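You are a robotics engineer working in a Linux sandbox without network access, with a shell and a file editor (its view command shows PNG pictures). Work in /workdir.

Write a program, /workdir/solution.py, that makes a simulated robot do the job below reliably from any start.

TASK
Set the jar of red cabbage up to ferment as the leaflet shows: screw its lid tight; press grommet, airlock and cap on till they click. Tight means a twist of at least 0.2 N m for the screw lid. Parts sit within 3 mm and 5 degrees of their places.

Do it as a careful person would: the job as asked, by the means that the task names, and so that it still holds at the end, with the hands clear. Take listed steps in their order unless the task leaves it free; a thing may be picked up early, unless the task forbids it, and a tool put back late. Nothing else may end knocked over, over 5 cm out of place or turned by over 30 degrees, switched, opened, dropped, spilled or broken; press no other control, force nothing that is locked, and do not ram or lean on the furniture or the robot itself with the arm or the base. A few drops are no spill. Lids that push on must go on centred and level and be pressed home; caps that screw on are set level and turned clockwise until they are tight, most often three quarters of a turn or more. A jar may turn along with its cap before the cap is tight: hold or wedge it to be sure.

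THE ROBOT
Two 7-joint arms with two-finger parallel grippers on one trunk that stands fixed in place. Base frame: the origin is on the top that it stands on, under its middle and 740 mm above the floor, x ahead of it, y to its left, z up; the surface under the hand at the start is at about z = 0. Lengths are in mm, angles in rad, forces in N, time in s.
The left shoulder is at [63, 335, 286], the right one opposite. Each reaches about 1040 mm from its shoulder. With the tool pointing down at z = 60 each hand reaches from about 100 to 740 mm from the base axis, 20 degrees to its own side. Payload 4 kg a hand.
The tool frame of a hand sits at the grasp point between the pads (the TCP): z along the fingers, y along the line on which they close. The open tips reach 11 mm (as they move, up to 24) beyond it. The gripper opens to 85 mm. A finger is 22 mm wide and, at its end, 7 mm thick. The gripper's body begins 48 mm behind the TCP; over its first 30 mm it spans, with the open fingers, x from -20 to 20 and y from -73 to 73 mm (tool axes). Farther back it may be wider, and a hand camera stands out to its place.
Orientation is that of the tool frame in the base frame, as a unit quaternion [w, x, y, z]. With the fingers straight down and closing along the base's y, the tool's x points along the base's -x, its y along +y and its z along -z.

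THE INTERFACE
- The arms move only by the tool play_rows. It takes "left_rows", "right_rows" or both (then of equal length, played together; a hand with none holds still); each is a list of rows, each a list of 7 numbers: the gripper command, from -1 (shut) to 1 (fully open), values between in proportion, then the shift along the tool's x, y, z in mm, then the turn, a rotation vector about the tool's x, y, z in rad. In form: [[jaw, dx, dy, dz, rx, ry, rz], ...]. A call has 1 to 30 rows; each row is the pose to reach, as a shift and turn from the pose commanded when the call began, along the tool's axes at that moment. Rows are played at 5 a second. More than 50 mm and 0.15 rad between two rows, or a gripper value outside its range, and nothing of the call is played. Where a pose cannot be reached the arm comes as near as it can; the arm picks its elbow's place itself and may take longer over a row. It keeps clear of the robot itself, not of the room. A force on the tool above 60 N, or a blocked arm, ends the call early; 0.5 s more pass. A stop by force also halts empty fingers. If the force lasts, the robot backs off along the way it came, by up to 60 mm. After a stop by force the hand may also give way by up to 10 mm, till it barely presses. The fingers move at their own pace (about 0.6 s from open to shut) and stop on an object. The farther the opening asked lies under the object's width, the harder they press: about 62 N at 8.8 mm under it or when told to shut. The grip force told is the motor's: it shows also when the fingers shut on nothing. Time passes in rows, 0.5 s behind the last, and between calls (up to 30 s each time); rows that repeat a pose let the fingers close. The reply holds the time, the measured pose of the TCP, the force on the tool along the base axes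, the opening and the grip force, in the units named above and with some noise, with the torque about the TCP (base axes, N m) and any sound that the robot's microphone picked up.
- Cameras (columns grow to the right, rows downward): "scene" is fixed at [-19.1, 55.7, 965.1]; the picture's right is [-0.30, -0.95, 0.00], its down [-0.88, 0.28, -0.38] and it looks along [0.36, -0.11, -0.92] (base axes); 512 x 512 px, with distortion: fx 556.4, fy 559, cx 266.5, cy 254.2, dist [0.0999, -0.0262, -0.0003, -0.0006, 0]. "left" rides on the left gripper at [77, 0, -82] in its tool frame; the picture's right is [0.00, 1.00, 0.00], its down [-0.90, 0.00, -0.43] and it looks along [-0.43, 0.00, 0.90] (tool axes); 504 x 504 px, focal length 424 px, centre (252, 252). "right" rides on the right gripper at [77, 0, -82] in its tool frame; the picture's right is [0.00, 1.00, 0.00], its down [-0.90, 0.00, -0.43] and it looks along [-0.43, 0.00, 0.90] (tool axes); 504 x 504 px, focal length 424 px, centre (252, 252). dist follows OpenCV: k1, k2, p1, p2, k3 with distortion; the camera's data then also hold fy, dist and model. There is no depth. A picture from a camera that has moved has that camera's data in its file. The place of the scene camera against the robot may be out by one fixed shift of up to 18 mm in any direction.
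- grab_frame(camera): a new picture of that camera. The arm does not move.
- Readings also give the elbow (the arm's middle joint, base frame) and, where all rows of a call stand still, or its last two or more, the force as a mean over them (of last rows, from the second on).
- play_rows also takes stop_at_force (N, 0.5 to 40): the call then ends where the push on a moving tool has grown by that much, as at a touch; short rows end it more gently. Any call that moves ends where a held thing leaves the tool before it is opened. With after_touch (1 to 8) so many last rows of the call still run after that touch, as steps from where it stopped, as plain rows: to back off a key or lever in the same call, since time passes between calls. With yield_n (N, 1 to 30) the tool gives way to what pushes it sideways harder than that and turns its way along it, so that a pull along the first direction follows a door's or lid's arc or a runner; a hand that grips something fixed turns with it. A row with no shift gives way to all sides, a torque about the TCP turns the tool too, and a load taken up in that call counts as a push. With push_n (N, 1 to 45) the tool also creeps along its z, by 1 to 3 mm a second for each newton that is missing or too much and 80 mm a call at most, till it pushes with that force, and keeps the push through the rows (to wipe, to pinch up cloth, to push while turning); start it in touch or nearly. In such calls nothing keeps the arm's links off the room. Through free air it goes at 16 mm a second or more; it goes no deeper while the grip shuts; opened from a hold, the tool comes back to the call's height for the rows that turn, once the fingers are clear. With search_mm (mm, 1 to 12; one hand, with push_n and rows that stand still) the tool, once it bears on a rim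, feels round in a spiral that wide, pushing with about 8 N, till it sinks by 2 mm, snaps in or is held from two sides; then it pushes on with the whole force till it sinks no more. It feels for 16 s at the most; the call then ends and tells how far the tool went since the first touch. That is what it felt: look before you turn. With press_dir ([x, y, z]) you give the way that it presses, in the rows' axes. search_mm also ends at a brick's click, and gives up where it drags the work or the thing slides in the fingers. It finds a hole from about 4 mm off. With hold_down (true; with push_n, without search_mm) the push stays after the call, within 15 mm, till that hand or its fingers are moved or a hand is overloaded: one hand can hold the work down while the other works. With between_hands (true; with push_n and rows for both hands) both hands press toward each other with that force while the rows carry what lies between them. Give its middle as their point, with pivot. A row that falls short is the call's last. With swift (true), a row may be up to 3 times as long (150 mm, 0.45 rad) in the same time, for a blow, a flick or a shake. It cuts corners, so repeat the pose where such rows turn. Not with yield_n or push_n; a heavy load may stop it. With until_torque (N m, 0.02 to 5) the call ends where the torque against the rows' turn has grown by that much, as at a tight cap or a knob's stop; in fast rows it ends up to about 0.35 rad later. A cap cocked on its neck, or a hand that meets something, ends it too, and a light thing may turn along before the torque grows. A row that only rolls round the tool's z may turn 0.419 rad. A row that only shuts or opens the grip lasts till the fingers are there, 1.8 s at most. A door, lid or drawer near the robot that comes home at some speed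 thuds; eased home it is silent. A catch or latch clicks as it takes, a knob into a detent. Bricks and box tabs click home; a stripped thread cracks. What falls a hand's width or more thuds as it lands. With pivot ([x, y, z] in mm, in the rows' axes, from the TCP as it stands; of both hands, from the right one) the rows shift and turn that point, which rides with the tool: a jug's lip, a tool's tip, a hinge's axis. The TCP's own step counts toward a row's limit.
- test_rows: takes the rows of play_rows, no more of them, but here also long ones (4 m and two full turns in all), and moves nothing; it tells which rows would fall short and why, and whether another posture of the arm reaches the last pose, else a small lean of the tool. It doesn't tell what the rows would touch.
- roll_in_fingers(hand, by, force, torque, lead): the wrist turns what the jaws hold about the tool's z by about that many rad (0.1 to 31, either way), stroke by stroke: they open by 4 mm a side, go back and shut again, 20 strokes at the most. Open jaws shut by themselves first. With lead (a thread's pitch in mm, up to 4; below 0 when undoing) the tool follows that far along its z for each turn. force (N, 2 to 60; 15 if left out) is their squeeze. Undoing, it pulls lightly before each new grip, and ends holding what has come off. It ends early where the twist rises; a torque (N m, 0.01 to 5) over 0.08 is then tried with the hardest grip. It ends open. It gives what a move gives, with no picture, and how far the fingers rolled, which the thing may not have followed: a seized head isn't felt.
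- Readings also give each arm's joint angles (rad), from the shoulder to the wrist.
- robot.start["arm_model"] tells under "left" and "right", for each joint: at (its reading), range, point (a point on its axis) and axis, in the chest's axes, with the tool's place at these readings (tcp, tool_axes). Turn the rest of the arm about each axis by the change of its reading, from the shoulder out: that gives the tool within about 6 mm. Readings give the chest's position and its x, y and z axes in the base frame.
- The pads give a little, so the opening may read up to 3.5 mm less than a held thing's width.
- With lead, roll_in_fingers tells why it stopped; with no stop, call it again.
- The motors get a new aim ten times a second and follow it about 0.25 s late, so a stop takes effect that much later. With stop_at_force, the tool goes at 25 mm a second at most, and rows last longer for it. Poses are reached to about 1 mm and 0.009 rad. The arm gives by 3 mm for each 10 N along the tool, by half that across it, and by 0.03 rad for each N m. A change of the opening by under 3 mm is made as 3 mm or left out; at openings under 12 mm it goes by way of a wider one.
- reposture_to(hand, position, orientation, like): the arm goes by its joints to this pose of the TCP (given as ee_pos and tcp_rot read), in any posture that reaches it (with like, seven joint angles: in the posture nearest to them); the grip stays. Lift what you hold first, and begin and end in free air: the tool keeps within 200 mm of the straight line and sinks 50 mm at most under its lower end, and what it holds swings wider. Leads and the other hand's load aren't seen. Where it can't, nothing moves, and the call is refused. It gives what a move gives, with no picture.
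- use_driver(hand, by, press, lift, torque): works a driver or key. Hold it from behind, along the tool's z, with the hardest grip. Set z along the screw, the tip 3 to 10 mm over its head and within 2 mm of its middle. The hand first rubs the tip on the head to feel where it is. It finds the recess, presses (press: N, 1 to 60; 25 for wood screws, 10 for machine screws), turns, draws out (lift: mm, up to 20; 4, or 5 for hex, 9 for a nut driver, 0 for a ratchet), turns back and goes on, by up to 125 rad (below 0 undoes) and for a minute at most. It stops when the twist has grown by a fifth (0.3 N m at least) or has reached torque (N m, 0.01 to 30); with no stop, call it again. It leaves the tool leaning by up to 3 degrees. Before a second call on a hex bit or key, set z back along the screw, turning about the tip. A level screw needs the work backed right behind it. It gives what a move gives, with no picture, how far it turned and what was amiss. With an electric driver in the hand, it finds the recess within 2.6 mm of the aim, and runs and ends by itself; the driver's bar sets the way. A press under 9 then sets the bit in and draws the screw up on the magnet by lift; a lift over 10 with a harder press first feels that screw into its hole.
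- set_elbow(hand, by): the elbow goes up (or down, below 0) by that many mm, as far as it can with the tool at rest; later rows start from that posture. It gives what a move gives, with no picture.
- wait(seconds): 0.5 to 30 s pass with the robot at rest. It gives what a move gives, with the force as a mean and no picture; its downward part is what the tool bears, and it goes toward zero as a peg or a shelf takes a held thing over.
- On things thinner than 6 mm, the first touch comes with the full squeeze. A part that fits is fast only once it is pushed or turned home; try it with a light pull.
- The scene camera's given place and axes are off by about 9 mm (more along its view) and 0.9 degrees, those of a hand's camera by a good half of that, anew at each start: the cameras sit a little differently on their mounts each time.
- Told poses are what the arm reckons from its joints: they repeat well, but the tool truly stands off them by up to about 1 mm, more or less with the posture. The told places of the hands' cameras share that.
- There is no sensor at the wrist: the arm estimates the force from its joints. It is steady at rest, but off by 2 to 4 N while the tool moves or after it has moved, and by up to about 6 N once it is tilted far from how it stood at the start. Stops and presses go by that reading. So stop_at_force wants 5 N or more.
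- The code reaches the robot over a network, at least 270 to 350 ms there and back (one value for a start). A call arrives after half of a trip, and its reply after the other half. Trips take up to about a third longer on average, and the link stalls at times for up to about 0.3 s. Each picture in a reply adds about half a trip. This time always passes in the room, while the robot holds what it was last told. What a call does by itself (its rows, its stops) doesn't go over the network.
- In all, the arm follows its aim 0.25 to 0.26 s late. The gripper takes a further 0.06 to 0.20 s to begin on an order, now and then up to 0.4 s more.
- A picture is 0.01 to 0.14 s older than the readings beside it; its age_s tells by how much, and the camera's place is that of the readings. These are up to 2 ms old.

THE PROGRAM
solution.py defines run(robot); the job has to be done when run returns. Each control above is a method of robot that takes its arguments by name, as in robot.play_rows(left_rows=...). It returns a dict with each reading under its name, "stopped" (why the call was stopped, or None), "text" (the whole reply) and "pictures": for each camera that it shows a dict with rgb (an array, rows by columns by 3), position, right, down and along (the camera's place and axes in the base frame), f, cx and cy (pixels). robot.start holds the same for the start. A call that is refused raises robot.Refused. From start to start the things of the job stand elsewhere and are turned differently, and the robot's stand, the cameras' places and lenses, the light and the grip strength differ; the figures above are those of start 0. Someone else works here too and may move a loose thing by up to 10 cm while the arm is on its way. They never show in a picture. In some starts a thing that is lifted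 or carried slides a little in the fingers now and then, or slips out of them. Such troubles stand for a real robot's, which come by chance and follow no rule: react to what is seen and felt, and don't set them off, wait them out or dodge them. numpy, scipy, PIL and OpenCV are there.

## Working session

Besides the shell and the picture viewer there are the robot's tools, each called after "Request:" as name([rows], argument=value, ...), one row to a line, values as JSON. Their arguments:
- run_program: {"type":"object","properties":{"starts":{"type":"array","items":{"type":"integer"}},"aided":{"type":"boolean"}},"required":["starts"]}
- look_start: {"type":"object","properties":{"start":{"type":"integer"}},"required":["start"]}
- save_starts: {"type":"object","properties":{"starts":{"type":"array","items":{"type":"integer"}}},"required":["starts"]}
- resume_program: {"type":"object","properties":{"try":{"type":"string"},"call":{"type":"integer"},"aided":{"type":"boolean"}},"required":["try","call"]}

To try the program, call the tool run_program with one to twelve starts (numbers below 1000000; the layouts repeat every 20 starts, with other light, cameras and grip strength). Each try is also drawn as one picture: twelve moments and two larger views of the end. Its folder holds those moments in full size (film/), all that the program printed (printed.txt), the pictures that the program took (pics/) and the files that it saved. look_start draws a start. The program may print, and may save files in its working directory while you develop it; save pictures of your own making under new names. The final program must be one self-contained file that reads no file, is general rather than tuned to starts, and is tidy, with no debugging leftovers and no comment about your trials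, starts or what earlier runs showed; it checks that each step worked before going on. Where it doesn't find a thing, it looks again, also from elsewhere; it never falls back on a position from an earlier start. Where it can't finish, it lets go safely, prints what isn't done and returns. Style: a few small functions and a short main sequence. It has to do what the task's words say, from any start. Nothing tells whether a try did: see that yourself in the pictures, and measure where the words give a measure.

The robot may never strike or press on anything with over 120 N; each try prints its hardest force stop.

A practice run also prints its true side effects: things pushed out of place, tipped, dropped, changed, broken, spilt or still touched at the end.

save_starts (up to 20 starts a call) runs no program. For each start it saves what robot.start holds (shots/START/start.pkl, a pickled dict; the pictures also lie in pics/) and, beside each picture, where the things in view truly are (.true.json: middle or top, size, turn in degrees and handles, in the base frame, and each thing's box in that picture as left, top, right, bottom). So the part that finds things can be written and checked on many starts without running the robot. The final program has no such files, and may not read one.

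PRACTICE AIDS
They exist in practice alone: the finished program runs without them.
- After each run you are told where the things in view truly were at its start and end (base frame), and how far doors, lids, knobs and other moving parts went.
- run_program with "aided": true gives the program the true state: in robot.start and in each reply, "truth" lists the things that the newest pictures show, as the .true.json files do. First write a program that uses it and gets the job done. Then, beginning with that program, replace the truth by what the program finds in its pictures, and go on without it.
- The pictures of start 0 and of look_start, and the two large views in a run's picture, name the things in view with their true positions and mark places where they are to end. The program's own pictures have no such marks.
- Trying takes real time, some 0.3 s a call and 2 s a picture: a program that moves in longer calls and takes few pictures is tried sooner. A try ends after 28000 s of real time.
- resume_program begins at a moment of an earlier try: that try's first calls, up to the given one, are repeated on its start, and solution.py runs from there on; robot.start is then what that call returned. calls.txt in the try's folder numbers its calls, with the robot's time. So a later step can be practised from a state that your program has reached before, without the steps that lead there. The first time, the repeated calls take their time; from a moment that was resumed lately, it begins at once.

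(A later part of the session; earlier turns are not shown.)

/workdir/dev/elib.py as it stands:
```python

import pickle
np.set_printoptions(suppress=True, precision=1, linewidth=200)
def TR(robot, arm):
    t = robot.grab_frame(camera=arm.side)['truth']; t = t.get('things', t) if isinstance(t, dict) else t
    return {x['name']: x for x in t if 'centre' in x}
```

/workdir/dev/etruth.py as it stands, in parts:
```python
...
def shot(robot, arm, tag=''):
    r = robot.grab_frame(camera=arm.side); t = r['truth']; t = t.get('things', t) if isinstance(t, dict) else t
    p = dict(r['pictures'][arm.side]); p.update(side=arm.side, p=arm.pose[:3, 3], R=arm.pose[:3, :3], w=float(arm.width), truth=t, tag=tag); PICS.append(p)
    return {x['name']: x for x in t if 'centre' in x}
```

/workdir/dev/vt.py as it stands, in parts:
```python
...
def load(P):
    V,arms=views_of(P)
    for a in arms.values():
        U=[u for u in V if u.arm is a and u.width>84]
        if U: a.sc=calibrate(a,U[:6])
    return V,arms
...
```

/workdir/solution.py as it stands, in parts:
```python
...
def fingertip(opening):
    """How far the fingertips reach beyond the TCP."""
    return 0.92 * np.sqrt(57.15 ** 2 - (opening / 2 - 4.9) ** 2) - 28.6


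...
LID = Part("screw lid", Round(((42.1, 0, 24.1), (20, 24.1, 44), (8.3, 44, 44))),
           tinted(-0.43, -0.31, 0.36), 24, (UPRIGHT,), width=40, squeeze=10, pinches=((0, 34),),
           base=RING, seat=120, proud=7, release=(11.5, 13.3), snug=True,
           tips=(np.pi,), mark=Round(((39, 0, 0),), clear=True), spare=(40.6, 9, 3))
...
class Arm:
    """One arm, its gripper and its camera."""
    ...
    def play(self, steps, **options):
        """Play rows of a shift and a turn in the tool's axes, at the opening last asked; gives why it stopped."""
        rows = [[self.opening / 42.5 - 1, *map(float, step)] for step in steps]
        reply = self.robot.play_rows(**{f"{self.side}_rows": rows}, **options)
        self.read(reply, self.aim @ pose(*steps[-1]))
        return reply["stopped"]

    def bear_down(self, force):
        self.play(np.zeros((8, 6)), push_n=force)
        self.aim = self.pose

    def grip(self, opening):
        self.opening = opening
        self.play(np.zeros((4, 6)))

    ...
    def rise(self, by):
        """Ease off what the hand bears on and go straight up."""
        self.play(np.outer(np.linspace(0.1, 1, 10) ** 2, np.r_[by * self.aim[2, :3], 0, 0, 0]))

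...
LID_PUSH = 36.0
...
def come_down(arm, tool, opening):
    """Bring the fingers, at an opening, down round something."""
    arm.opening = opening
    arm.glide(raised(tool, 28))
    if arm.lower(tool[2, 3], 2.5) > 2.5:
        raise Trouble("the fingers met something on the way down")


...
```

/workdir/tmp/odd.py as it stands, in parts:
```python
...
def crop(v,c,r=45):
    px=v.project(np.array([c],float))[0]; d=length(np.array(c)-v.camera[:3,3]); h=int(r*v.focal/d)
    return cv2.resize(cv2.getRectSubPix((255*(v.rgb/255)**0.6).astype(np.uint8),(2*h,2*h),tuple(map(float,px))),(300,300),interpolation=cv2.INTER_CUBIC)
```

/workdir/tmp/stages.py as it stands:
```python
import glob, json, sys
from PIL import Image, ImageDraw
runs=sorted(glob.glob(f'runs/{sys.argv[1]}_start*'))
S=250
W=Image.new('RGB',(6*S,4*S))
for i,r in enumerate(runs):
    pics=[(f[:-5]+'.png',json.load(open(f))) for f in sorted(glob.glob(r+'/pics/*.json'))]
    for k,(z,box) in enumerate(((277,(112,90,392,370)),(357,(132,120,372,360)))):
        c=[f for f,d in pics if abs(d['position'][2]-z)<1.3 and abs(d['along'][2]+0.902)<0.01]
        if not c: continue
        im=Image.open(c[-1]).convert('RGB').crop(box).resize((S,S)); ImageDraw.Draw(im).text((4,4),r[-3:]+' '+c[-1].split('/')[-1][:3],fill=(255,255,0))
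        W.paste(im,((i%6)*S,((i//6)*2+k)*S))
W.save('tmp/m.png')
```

```bash
cd /workdir; python - <<'E'
import glob,json,numpy as np,re
turn={234:-187,235:-188,236:-189,237:-190,238:-182,239:-195,240:-189,241:-184,242:-187,243:-187,244:-187,245:-190,246:-188,247:-186,248:-187,249:-188,250:-188,251:-187,252:-190,253:-188,254:-186,255:-188,256:-189,257:-180}
for r in sorted(glob.glob('runs/09[67]_start*')):
    P=[(f.split('/')[-1][:5],json.load(open(f))) for f in sorted(glob.glob(r+'/pics/*.json')) if 'scene' not in f]
    n=[int(k[:3]) for k,_ in P]
    i=[i for i in range(len(P)-1) if 30<n[i+1]-n[i] and abs(P[i][1]['position'][2]-308)<12][0]
    yaw=lambda d:np.degrees(np.arctan2(d['right'][1],d['right'][0]))
    print(r[-3:],turn[int(r[-3:])],'gap',n[i+1]-n[i],[(k,round(d['position'][2]),round(yaw(d),1)) for k,d in P[i-4:i+1]])
E
python tmp/stages.py 097
```

```text
234 -187 gap 52 [('155_l', 161, np.float64(-119.9)), ('160_l', 222, np.float64(-119.9)), ('163_l', 349, np.float64(-119.9)), ('165_l', 286, np.float64(-119.9)), ('174_l', 307, np.float64(-46.6))]
235 -188 gap 52 [('157_l', 161, np.float64(-30.3)), ('162_l', 221, np.float64(-30.4)), ('165_l', 348, np.float64(-30.4)), ('168_l', 286, np.float64(-30.4)), ('176_l', 308, np.float64(-48.1))]
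236 -189 gap 51 [('166_l', 288, np.float64(-45.2)), ('245_l', 341, np.float64(-45.1)), ('248_l', 358, np.float64(-43.7)), ('251_l', 297, np.float64(-43.7)), ('259_l', 307, np.float64(-51.3))]
237 -190 gap 51 [('192_l', 161, np.float64(-135.1)), ('198_l', 221, np.float64(-135.1)), ('201_l', 349, np.float64(-135.1)), ('203_l', 287, np.float64(-135.1)), ('212_l', 307, np.float64(-50.5))]
238 -182 gap 52 [('196_l', 161, np.float64(-45.0)), ('202_l', 221, np.float64(-44.9)), ('205_l', 350, np.float64(-45.0)), ('207_l', 287, np.float64(-45.0)), ('215_l', 307, np.float64(-55.7))]
239 -195 gap 51 [('206_l', 161, np.float64(135.2)), ('212_l', 221, np.float64(135.2)), ('216_l', 348, np.float64(135.0)), ('218_l', 286, np.float64(135.0)), ('227_l', 307, np.float64(-60.4))]
240 -189 gap 55 [('151_l', 161, np.float64(-135.0)), ('156_l', 221, np.float64(-135.0)), ('159_l', 349, np.float64(-135.0)), ('162_l', 287, np.float64(-135.0)), ('170_l', 307, np.float64(-57.0))]
241 -184 gap 56 [('156_l', 162, np.float64(-44.9)), ('161_l', 221, np.float64(-44.9)), ('164_l', 350, np.float64(-44.9)), ('166_l', 287, np.float64(-44.9)), ('175_l', 307, np.float64(-51.0))]
242 -187 gap 53 [('197_l', 162, np.float64(-29.8)), ('203_l', 222, np.float64(-29.8)), ('206_l', 349, np.float64(-29.8)), ('208_l', 287, np.float64(-29.8)), ('216_l', 308, np.float64(-42.7))]
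243 -187 gap 52 [('156_l', 161, np.float64(-104.9)), ('162_l', 221, np.float64(-104.9)), ('165_l', 349, np.float64(-104.9)), ('167_l', 286, np.float64(-104.9)), ('176_l', 307, np.float64(-40.4))]
244 -187 gap 56 [('156_l', 161, np.float64(-105.0)), ('162_l', 221, np.float64(-105.0)), ('165_l', 349, np.float64(-105.0)), ('167_l', 287, np.float64(-105.0)), ('176_l', 307, np.float64(-47.7))]
245 -190 gap 55 [('155_l', 161, np.float64(119.9)), ('160_l', 222, np.float64(120.0)), ('164_l', 348, np.float64(119.9)), ('167_l', 286, np.float64(119.9)), ('176_l', 307, np.float64(-53.5))]
246 -188 gap 52 [('155_l', 161, np.float64(-30.1)), ('160_l', 221, np.float64(-30.0)), ('163_l', 350, np.float64(-30.0)), ('165_l', 287, np.float64(-30.1)), ('174_l', 307, np.float64(-50.6))]
247 -186 gap 52 [('157_l', 162, np.float64(-14.8)), ('162_l', 221, np.float64(-14.9)), ('165_l', 349, np.float64(-14.9)), ('168_l', 286, np.float64(-14.9)), ('176_l', 307, np.float64(-45.5))]
248 -187 gap 53 [('154_l', 162, np.float64(-44.9)), ('159_l', 222, np.float64(-44.9)), ('162_l', 349, np.float64(-45.0)), ('165_l', 287, np.float64(-44.9)), ('173_l', 307, np.float64(-49.7))]
249 -188 gap 53 [('155_l', 162, np.float64(-105.0)), ('160_l', 222, np.float64(-105.0)), ('163_l', 349, np.float64(-105.1)), ('165_l', 287, np.float64(-105.1)), ('174_l', 307, np.float64(-42.0))]
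250 -188 gap 52 [('153_l', 162, np.float64(-45.0)), ('158_l', 221, np.float64(-45.0)), ('161_l', 349, np.float64(-44.9)), ('164_l', 286, np.float64(-44.9)), ('172_l', 307, np.float64(-52.9))]
251 -187 gap 52 [('157_l', 161, np.float64(134.9)), ('163_l', 222, np.float64(135.0)), ('166_l', 348, np.float64(135.0)), ('168_l', 286, np.float64(135.0)), ('177_l', 308, np.float64(-47.6))]
252 -190 gap 53 [('155_l', 161, np.float64(-89.8)), ('160_l', 222, np.float64(-89.8)), ('163_l', 350, np.float64(-89.8)), ('165_l', 286, np.float64(-89.8)), ('174_l', 307, np.float64(-49.1))]
253 -188 gap 53 [('154_l', 140, np.float64(-14.9)), ('159_l', 200, np.float64(-14.9)), ('164_l', 339, np.float64(-15.4)), ('166_l', 266, np.float64(-14.9)), ('174_l', 308, np.float64(-55.6))]
254 -186 gap 52 [('157_l', 161, np.float64(-119.8)), ('163_l', 222, np.float64(-119.8)), ('166_l', 349, np.float64(-119.8)), ('168_l', 286, np.float64(-119.8)), ('177_l', 307, np.float64(-46.6))]
255 -188 gap 52 [('155_l', 161, np.float64(-29.9)), ('160_l', 221, np.float64(-29.9)), ('163_l', 349, np.float64(-29.9)), ('166_l', 286, np.float64(-29.9)), ('174_l', 307, np.float64(-47.7))]
256 -189 gap 52 [('158_l', 161, np.float64(-44.8)), ('163_l', 221, np.float64(-44.8)), ('166_l', 350, np.float64(-44.8)), ('168_l', 287, np.float64(-44.9)), ('177_l', 307, np.float64(-50.7))]
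257 -180 gap 51 [('200_l', 161, np.float64(-29.8)), ('205_l', 221, np.float64(-29.8)), ('209_l', 349, np.float64(-29.8)), ('211_l', 286, np.float64(-29.9)), ('219_l', 307, np.float64(-50.1))]
```

View /workdir/tmp/m.png

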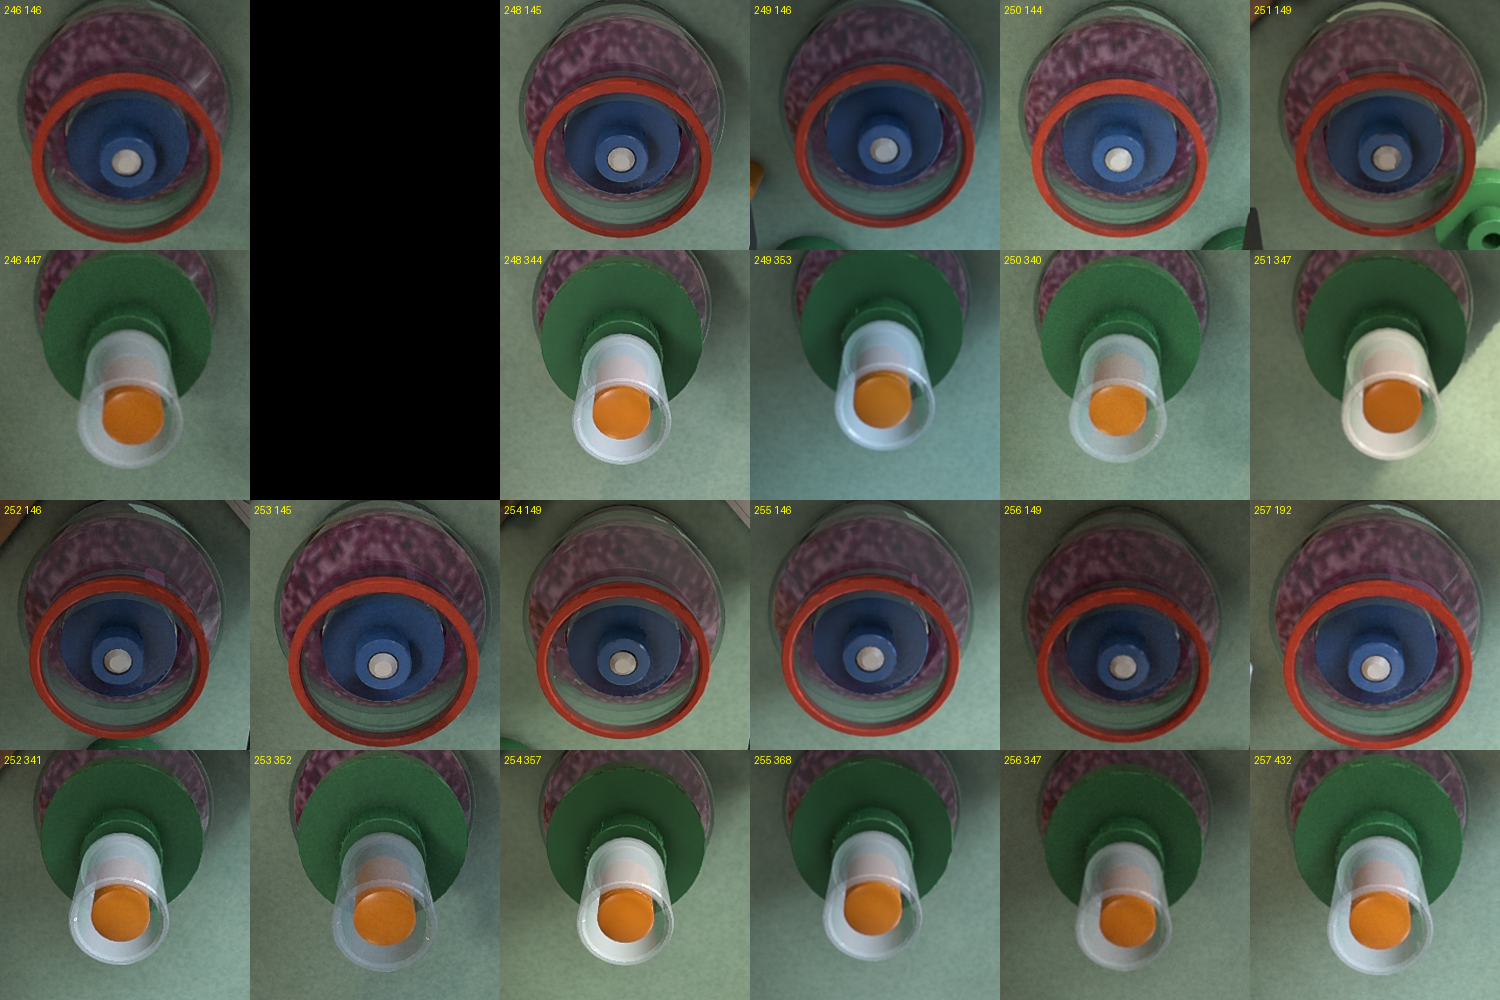

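```bash
cd /workdir && awk '$4=="grab_frame" && $1>170 && $1<290' runs/097_start257/calls.txt | tr '\n' ';'; echo; ls runs/097_start257/pics | grep png | tr '\n' ' ' | cut -c500-1200; echo; python - <<'E'
import glob,json,numpy as np
from PIL import Image, ImageDraw
for r in ('097_start257','096_start237'):
  for f in sorted(glob.glob(f'runs/{r}/pics/*.json')):
    d=json.load(open(f))
    if abs(d['position'][2]-161)<1.5:
        R=np.column_stack([d[k] for k in('right','down','along')]); y=R[:,0]; z=np.array([0,0,-1.]); x=np.cross(y,z)
        print(r,f[-13:],(np.array(d['position'])-77*x).round(1))
runs=sorted(glob.glob('runs/097_start*')); S=250; W=Image.new('RGB',(7*S,2*S))
for i,r in enumerate(runs):
    f=sorted(glob.glob(r+'/pics/*.png'))[-1]
    im=Image.open(f).convert('RGB').crop((122,100,382,360)).resize((S,S)); ImageDraw.Draw(im).text((4,4),r[-3:]+' last',fill=(255,0,0)); W.paste(im,((i%6)*S,(i//6)*S))
P=[(f[:-5]+'.png',json.load(open(f))) for f in sorted(glob.glob('runs/097_start247/pics/*.json'))]
for k,z in enumerate((277,357)):
    f=[f for f,d in P if abs(d['position'][2]-z)<2.5 and abs(d['along'][2]+0.902)<0.03][-1]
    im=Image.open(f).convert('RGB').crop((112,90,392,370)).resize((S,S)); ImageDraw.Draw(im).text((4,4),'247 '+f.split('/')[-1][:3],fill=(255,255,0)); W.paste(im,(6*S,k*S))
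W.save('tmp/m.png')
E
cat dev/exp.sh; cat dev/etruth.py
```

```text
172 542.5 s grab_frame;175 548.0 s grab_frame;177 550.5 s grab_frame;185 565.1 s grab_frame;232 703.8 s grab_frame;237 732.6 s grab_frame;239 736.7 s grab_frame;244 745.9 s grab_frame;247 751.4 s grab_frame;249 753.9 s grab_frame;
g 130_left.png 133_left.png 135_left.png 144_left.png 151_right.png 153_right.png 158_right.png 161_right.png 163_right.png 177_right.png 192_right.png 198_left.png 200_left.png 205_left.png 209_left.png 211_left.png 219_left.png 270_left.png 276_right.png 278_right.png 283_right.png 286_right.png 288_right.png 341_right.png 356_right.png 362_left.png 364_left.png 369_left.png 373_left.png 375_left.png 384_left.png 401_left.png 407_right.png 409_right.png 414_right.png 417_right.png 419_right.png 428_right.png 432_right.png 436_right.png 438_right.png 443_right.png 447_right.png 450_right.png 464_right.png 479_right.png 

097_start257 200_left.json [ 151.2 -190.4  161.4]
096_start237 153_left.json [ 150.6 -191.4  161.5]
096_start237 192_left.json [  79.5 -121.8  161. ]
#!/bin/sh
cd /workdir; cat src/[a-g]_*.py dev/elib.py $1 > solution.py
_TN={'leaflet':'leaflet','drying rest':'drying rest','jar':'jar of red cabbage','press grid':'press grid','weight':'stoneware weight','sealing ring':'sealing ring','screw lid':'screw lid','grommet':'grommet','airlock cup':'airlock cup','float':'float','airlock cap':'airlock cap'}
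_MID={'leaflet':(96.5,0,133),'drying rest':(-65,0,17),'jar':(0,0,70),'press grid':(0,0,15.5),'weight':(0,0,12.5),'sealing ring':(0,0,3.2),'screw lid':(0,0,22),'grommet':(0,0,9),'airlock cup':(0,0,35.5),'float':(0,0,17),'airlock cap':(0,0,7.5)}
PICS=[]
def shot(robot, arm, tag=''):
    r = robot.grab_frame(camera=arm.side); t = r['truth']; t = t.get('things', t) if isinstance(t, dict) else t
    p = dict(r['pictures'][arm.side]); p.update(side=arm.side, p=arm.pose[:3, 3], R=arm.pose[:3, :3], w=float(arm.width), truth=t, tag=tag); PICS.append(p)
    return {x['name']: x for x in t if 'centre' in x}
```

View /workdir/tmp/m.png

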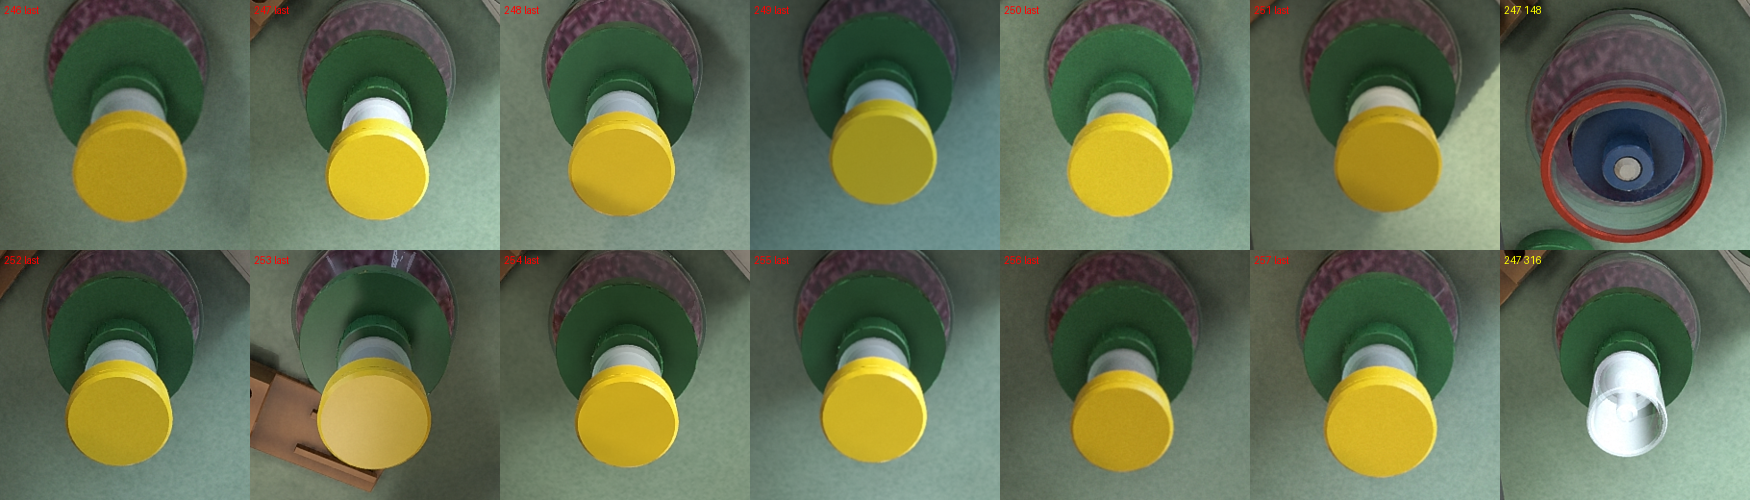

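```bash
cd /workdir && python - <<'E'
import glob
from PIL import Image, ImageDraw
fs=[f for f in sorted(glob.glob('runs/097_start247/pics/*.png')) if int(f.split('/')[-1][:3])>=316]; S=250; W=Image.new('RGB',(5*S,3*S))
for i,f in enumerate(fs[:15]):
    im=Image.open(f).convert('RGB').crop((77,90,427,440)).resize((S,S)); ImageDraw.Draw(im).text((4,4),f.split('/')[-1][:5],fill=(255,0,0)); W.paste(im,((i%5)*S,(i//5)*S))
W.save('tmp/m.png')
E
cat > dev/etwist.py <<'E'

def run(robot):
    """Practice only: how much twist does the screwed lid stand before it turns on?"""
    arm = Arm(robot, 'left', set())
    def state(tag):
        T = shot(robot, arm); lid, jar = T['screw lid'], T.get('jar of red cabbage', {})
        print(tag, 'Tz %.2f' % arm.torque[2], 'Fz %.0f' % arm.force[2], 'lid', lid['yaw'], 'jar', jar.get('yaw')); return lid
    lid = state('start')
    tool = arm.aim.copy(); tool[:3, 3] = *lid['centre'][:2], LID.seat + 32 + fingertip(LID.width)
    come_down(arm, tool, LID.width + 16); state('open')
    arm.grip(LID.width - 12); arm.bear_down(LID_PUSH); state('held')
    for k in range(9):
        arm.play(np.outer((0.5, 1, 1, 1), (0, 0, 0, 0, 0, 0.02)), push_n=LID_PUSH); state('%.1f deg' % np.degrees(0.02 * (k + 1)))
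    arm.bear_down(1); arm.grip(LID.width + 16); arm.rise(60); state('end')
E
cat src/[a-g]_*.py dev/etruth.py dev/etwist.py > solution.py
```

```text
(no output)
```

View /workdir/tmp/m.png

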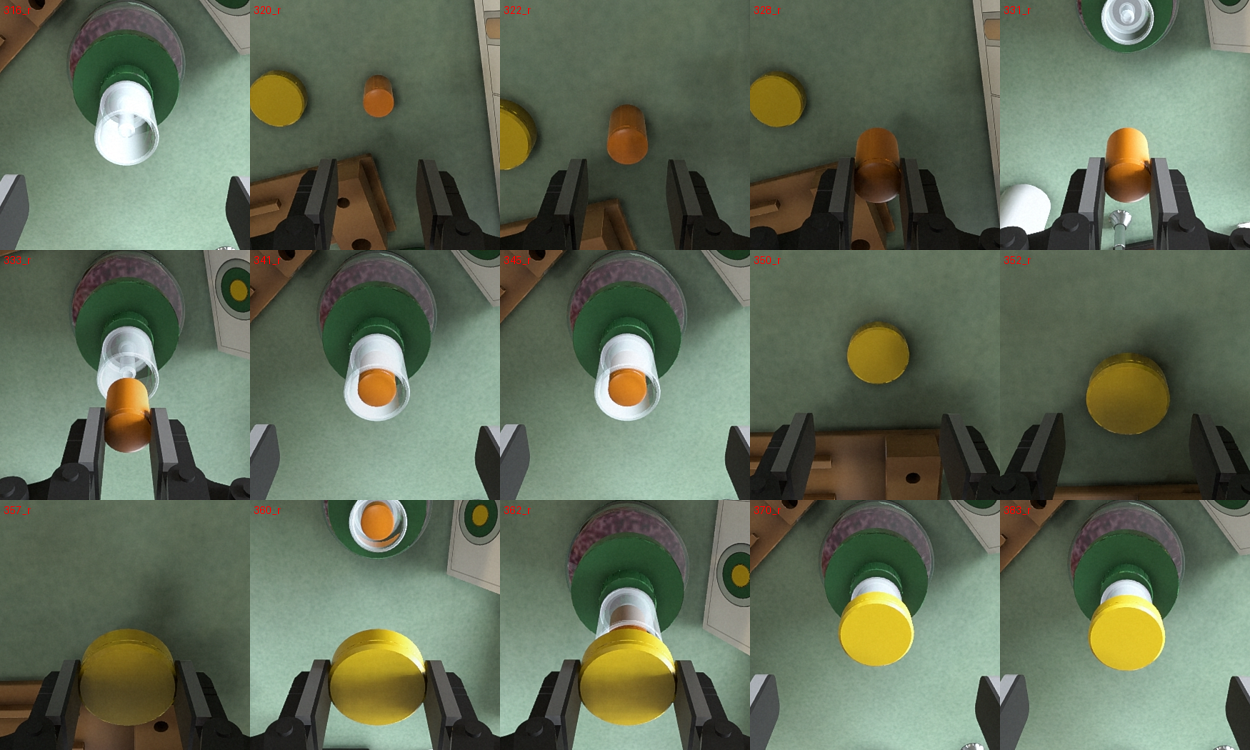

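Request:
resume_program(try="097_start257", call=231, aided=true)

```text
start 257: the program ran to its end; ended at 743 s after 29 calls; force stops 0; side effects: none; picture: runs/098_start257/film.png
truly, at the start (base frame, mm): jar of red cabbage middle [309.0, -63.0, 70.0], turned -100.0 degrees; press grid middle [376.0, -354.0, 16.0], turned -65.0 degrees; stoneware weight middle [318.0, -266.0, 13.0], turned -82.0 degrees; sealing ring middle [242.0, 122.0, 19.0], turned -115.0 degrees; float middle [162.0, 248.0, 17.0], turned -125.0 degrees; screw lid middle [152.0, -191.0, 22.0], turned 98.0 degrees; grommet middle [330.0, 50.0, 36.0], turned -115.0 degrees; airlock cup middle [174.0, -38.0, 18.0], turned -147.0 degrees; airlock cap middle [321.0, 258.0, 8.0], turned -10.0 degrees; leaflet middle [525.0, 68.0, 133.0], turned -89.0 degrees; leaflet middle [721.0, 130.0, 133.0], turned 90.0 degrees; drying rest middle [283.0, 102.0, 17.0], turned -115.0 degrees
truly, at the end (base frame, mm): jar of red cabbage middle [309.0, -63.0, 70.0], turned -103.0 degrees; stoneware weight middle [309.0, -62.0, 122.0], turned -86.0 degrees; float middle [162.0, 248.0, 17.0], turned -125.0 degrees; screw lid middle [309.0, -63.0, 142.0], turned -84.0 degrees; grommet middle [330.0, 50.0, 36.0], turned -115.0 degrees; airlock cup middle [174.0, -38.0, 18.0], turned -147.0 degrees; airlock cap middle [321.0, 258.0, 8.0], turned -10.0 degrees; drying rest middle [283.0, 102.0, 17.0], turned -115.0 degrees; knurled nut middle [255.0, -540.0, 205.0], turned -90.0 degrees; leaflet middle [525.0, 68.0, 133.0], turned -89.0 degrees; copper hopper middle [255.0, -540.0, 144.0], turned -90.0 degrees; coffee mill middle [255.0, -540.0, 103.0], turned -90.0 degrees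; grounds drawer middle [237.0, -540.0, 44.0], turned -90.0 degrees; new burr middle [220.0, -410.0, 41.0], turned -90.0 degrees; scrap tray middle [240.0, -705.0, 14.0], turned -90.0 degrees
start Tz 0.06 Fz 1 lid -82.0 jar -101.0
open Tz -0.08 Fz 2 lid -82.0 jar -101.0
held Tz -0.11 Fz 32 lid -82.0 jar -101.0
1.1 deg Tz 0.00 Fz 36 lid -82.0 jar -101.0
2.3 deg Tz 0.52 Fz 36 lid -82.0 jar -101.0
3.4 deg Tz 0.84 Fz 38 lid -82.0 jar -101.0
4.6 deg Tz 0.95 Fz 36 lid -82.0 jar -101.0
5.7 deg Tz 0.98 Fz 37 lid -82.0 jar -101.0
6.9 deg Tz 0.90 Fz 35 lid -82.0 jar -101.0
8.0 deg Tz 0.88 Fz 37 lid -82.0 jar -101.0
9.2 deg Tz 0.99 Fz 37 lid -82.0 jar -102.0
10.3 deg Tz 1.05 Fz 36 lid -83.0 jar -102.0
end Tz -0.07 Fz -1 lid -84.0 jar -103.0
```

```bash
cd /workdir && cp tmp/final_097.py solution.py
```

```text
(no output)
```

```bash
cd /workdir && cmp solution.py runs/097_start257/solution.py && echo "identical to the tested file"; grep -nE "truth|pickle|open\(|_offset|_only|DEV" solution.py; tail -9 solution.py; for r in runs/097_start*; do grep -H . $r/printed.txt; done
```

```text
identical to the tested file
393:@dataclass(frozen=True, eq=False, kw_only=True)


def run(robot):
    scene = Scene(robot)
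    for index, part in enumerate(PARTS):
        if not persist(scene, part):
            print("Not done:", ", ".join(left.name for left in PARTS[index:]))
            break
    withdraw(scene, part)
runs/097_start246/printed.txt:grommet: it stuck 6 mm too high
runs/097_start253/printed.txt:airlock cap: a part popped out
runs/097_start257/printed.txt:weight: it slipped out of the fingers
```

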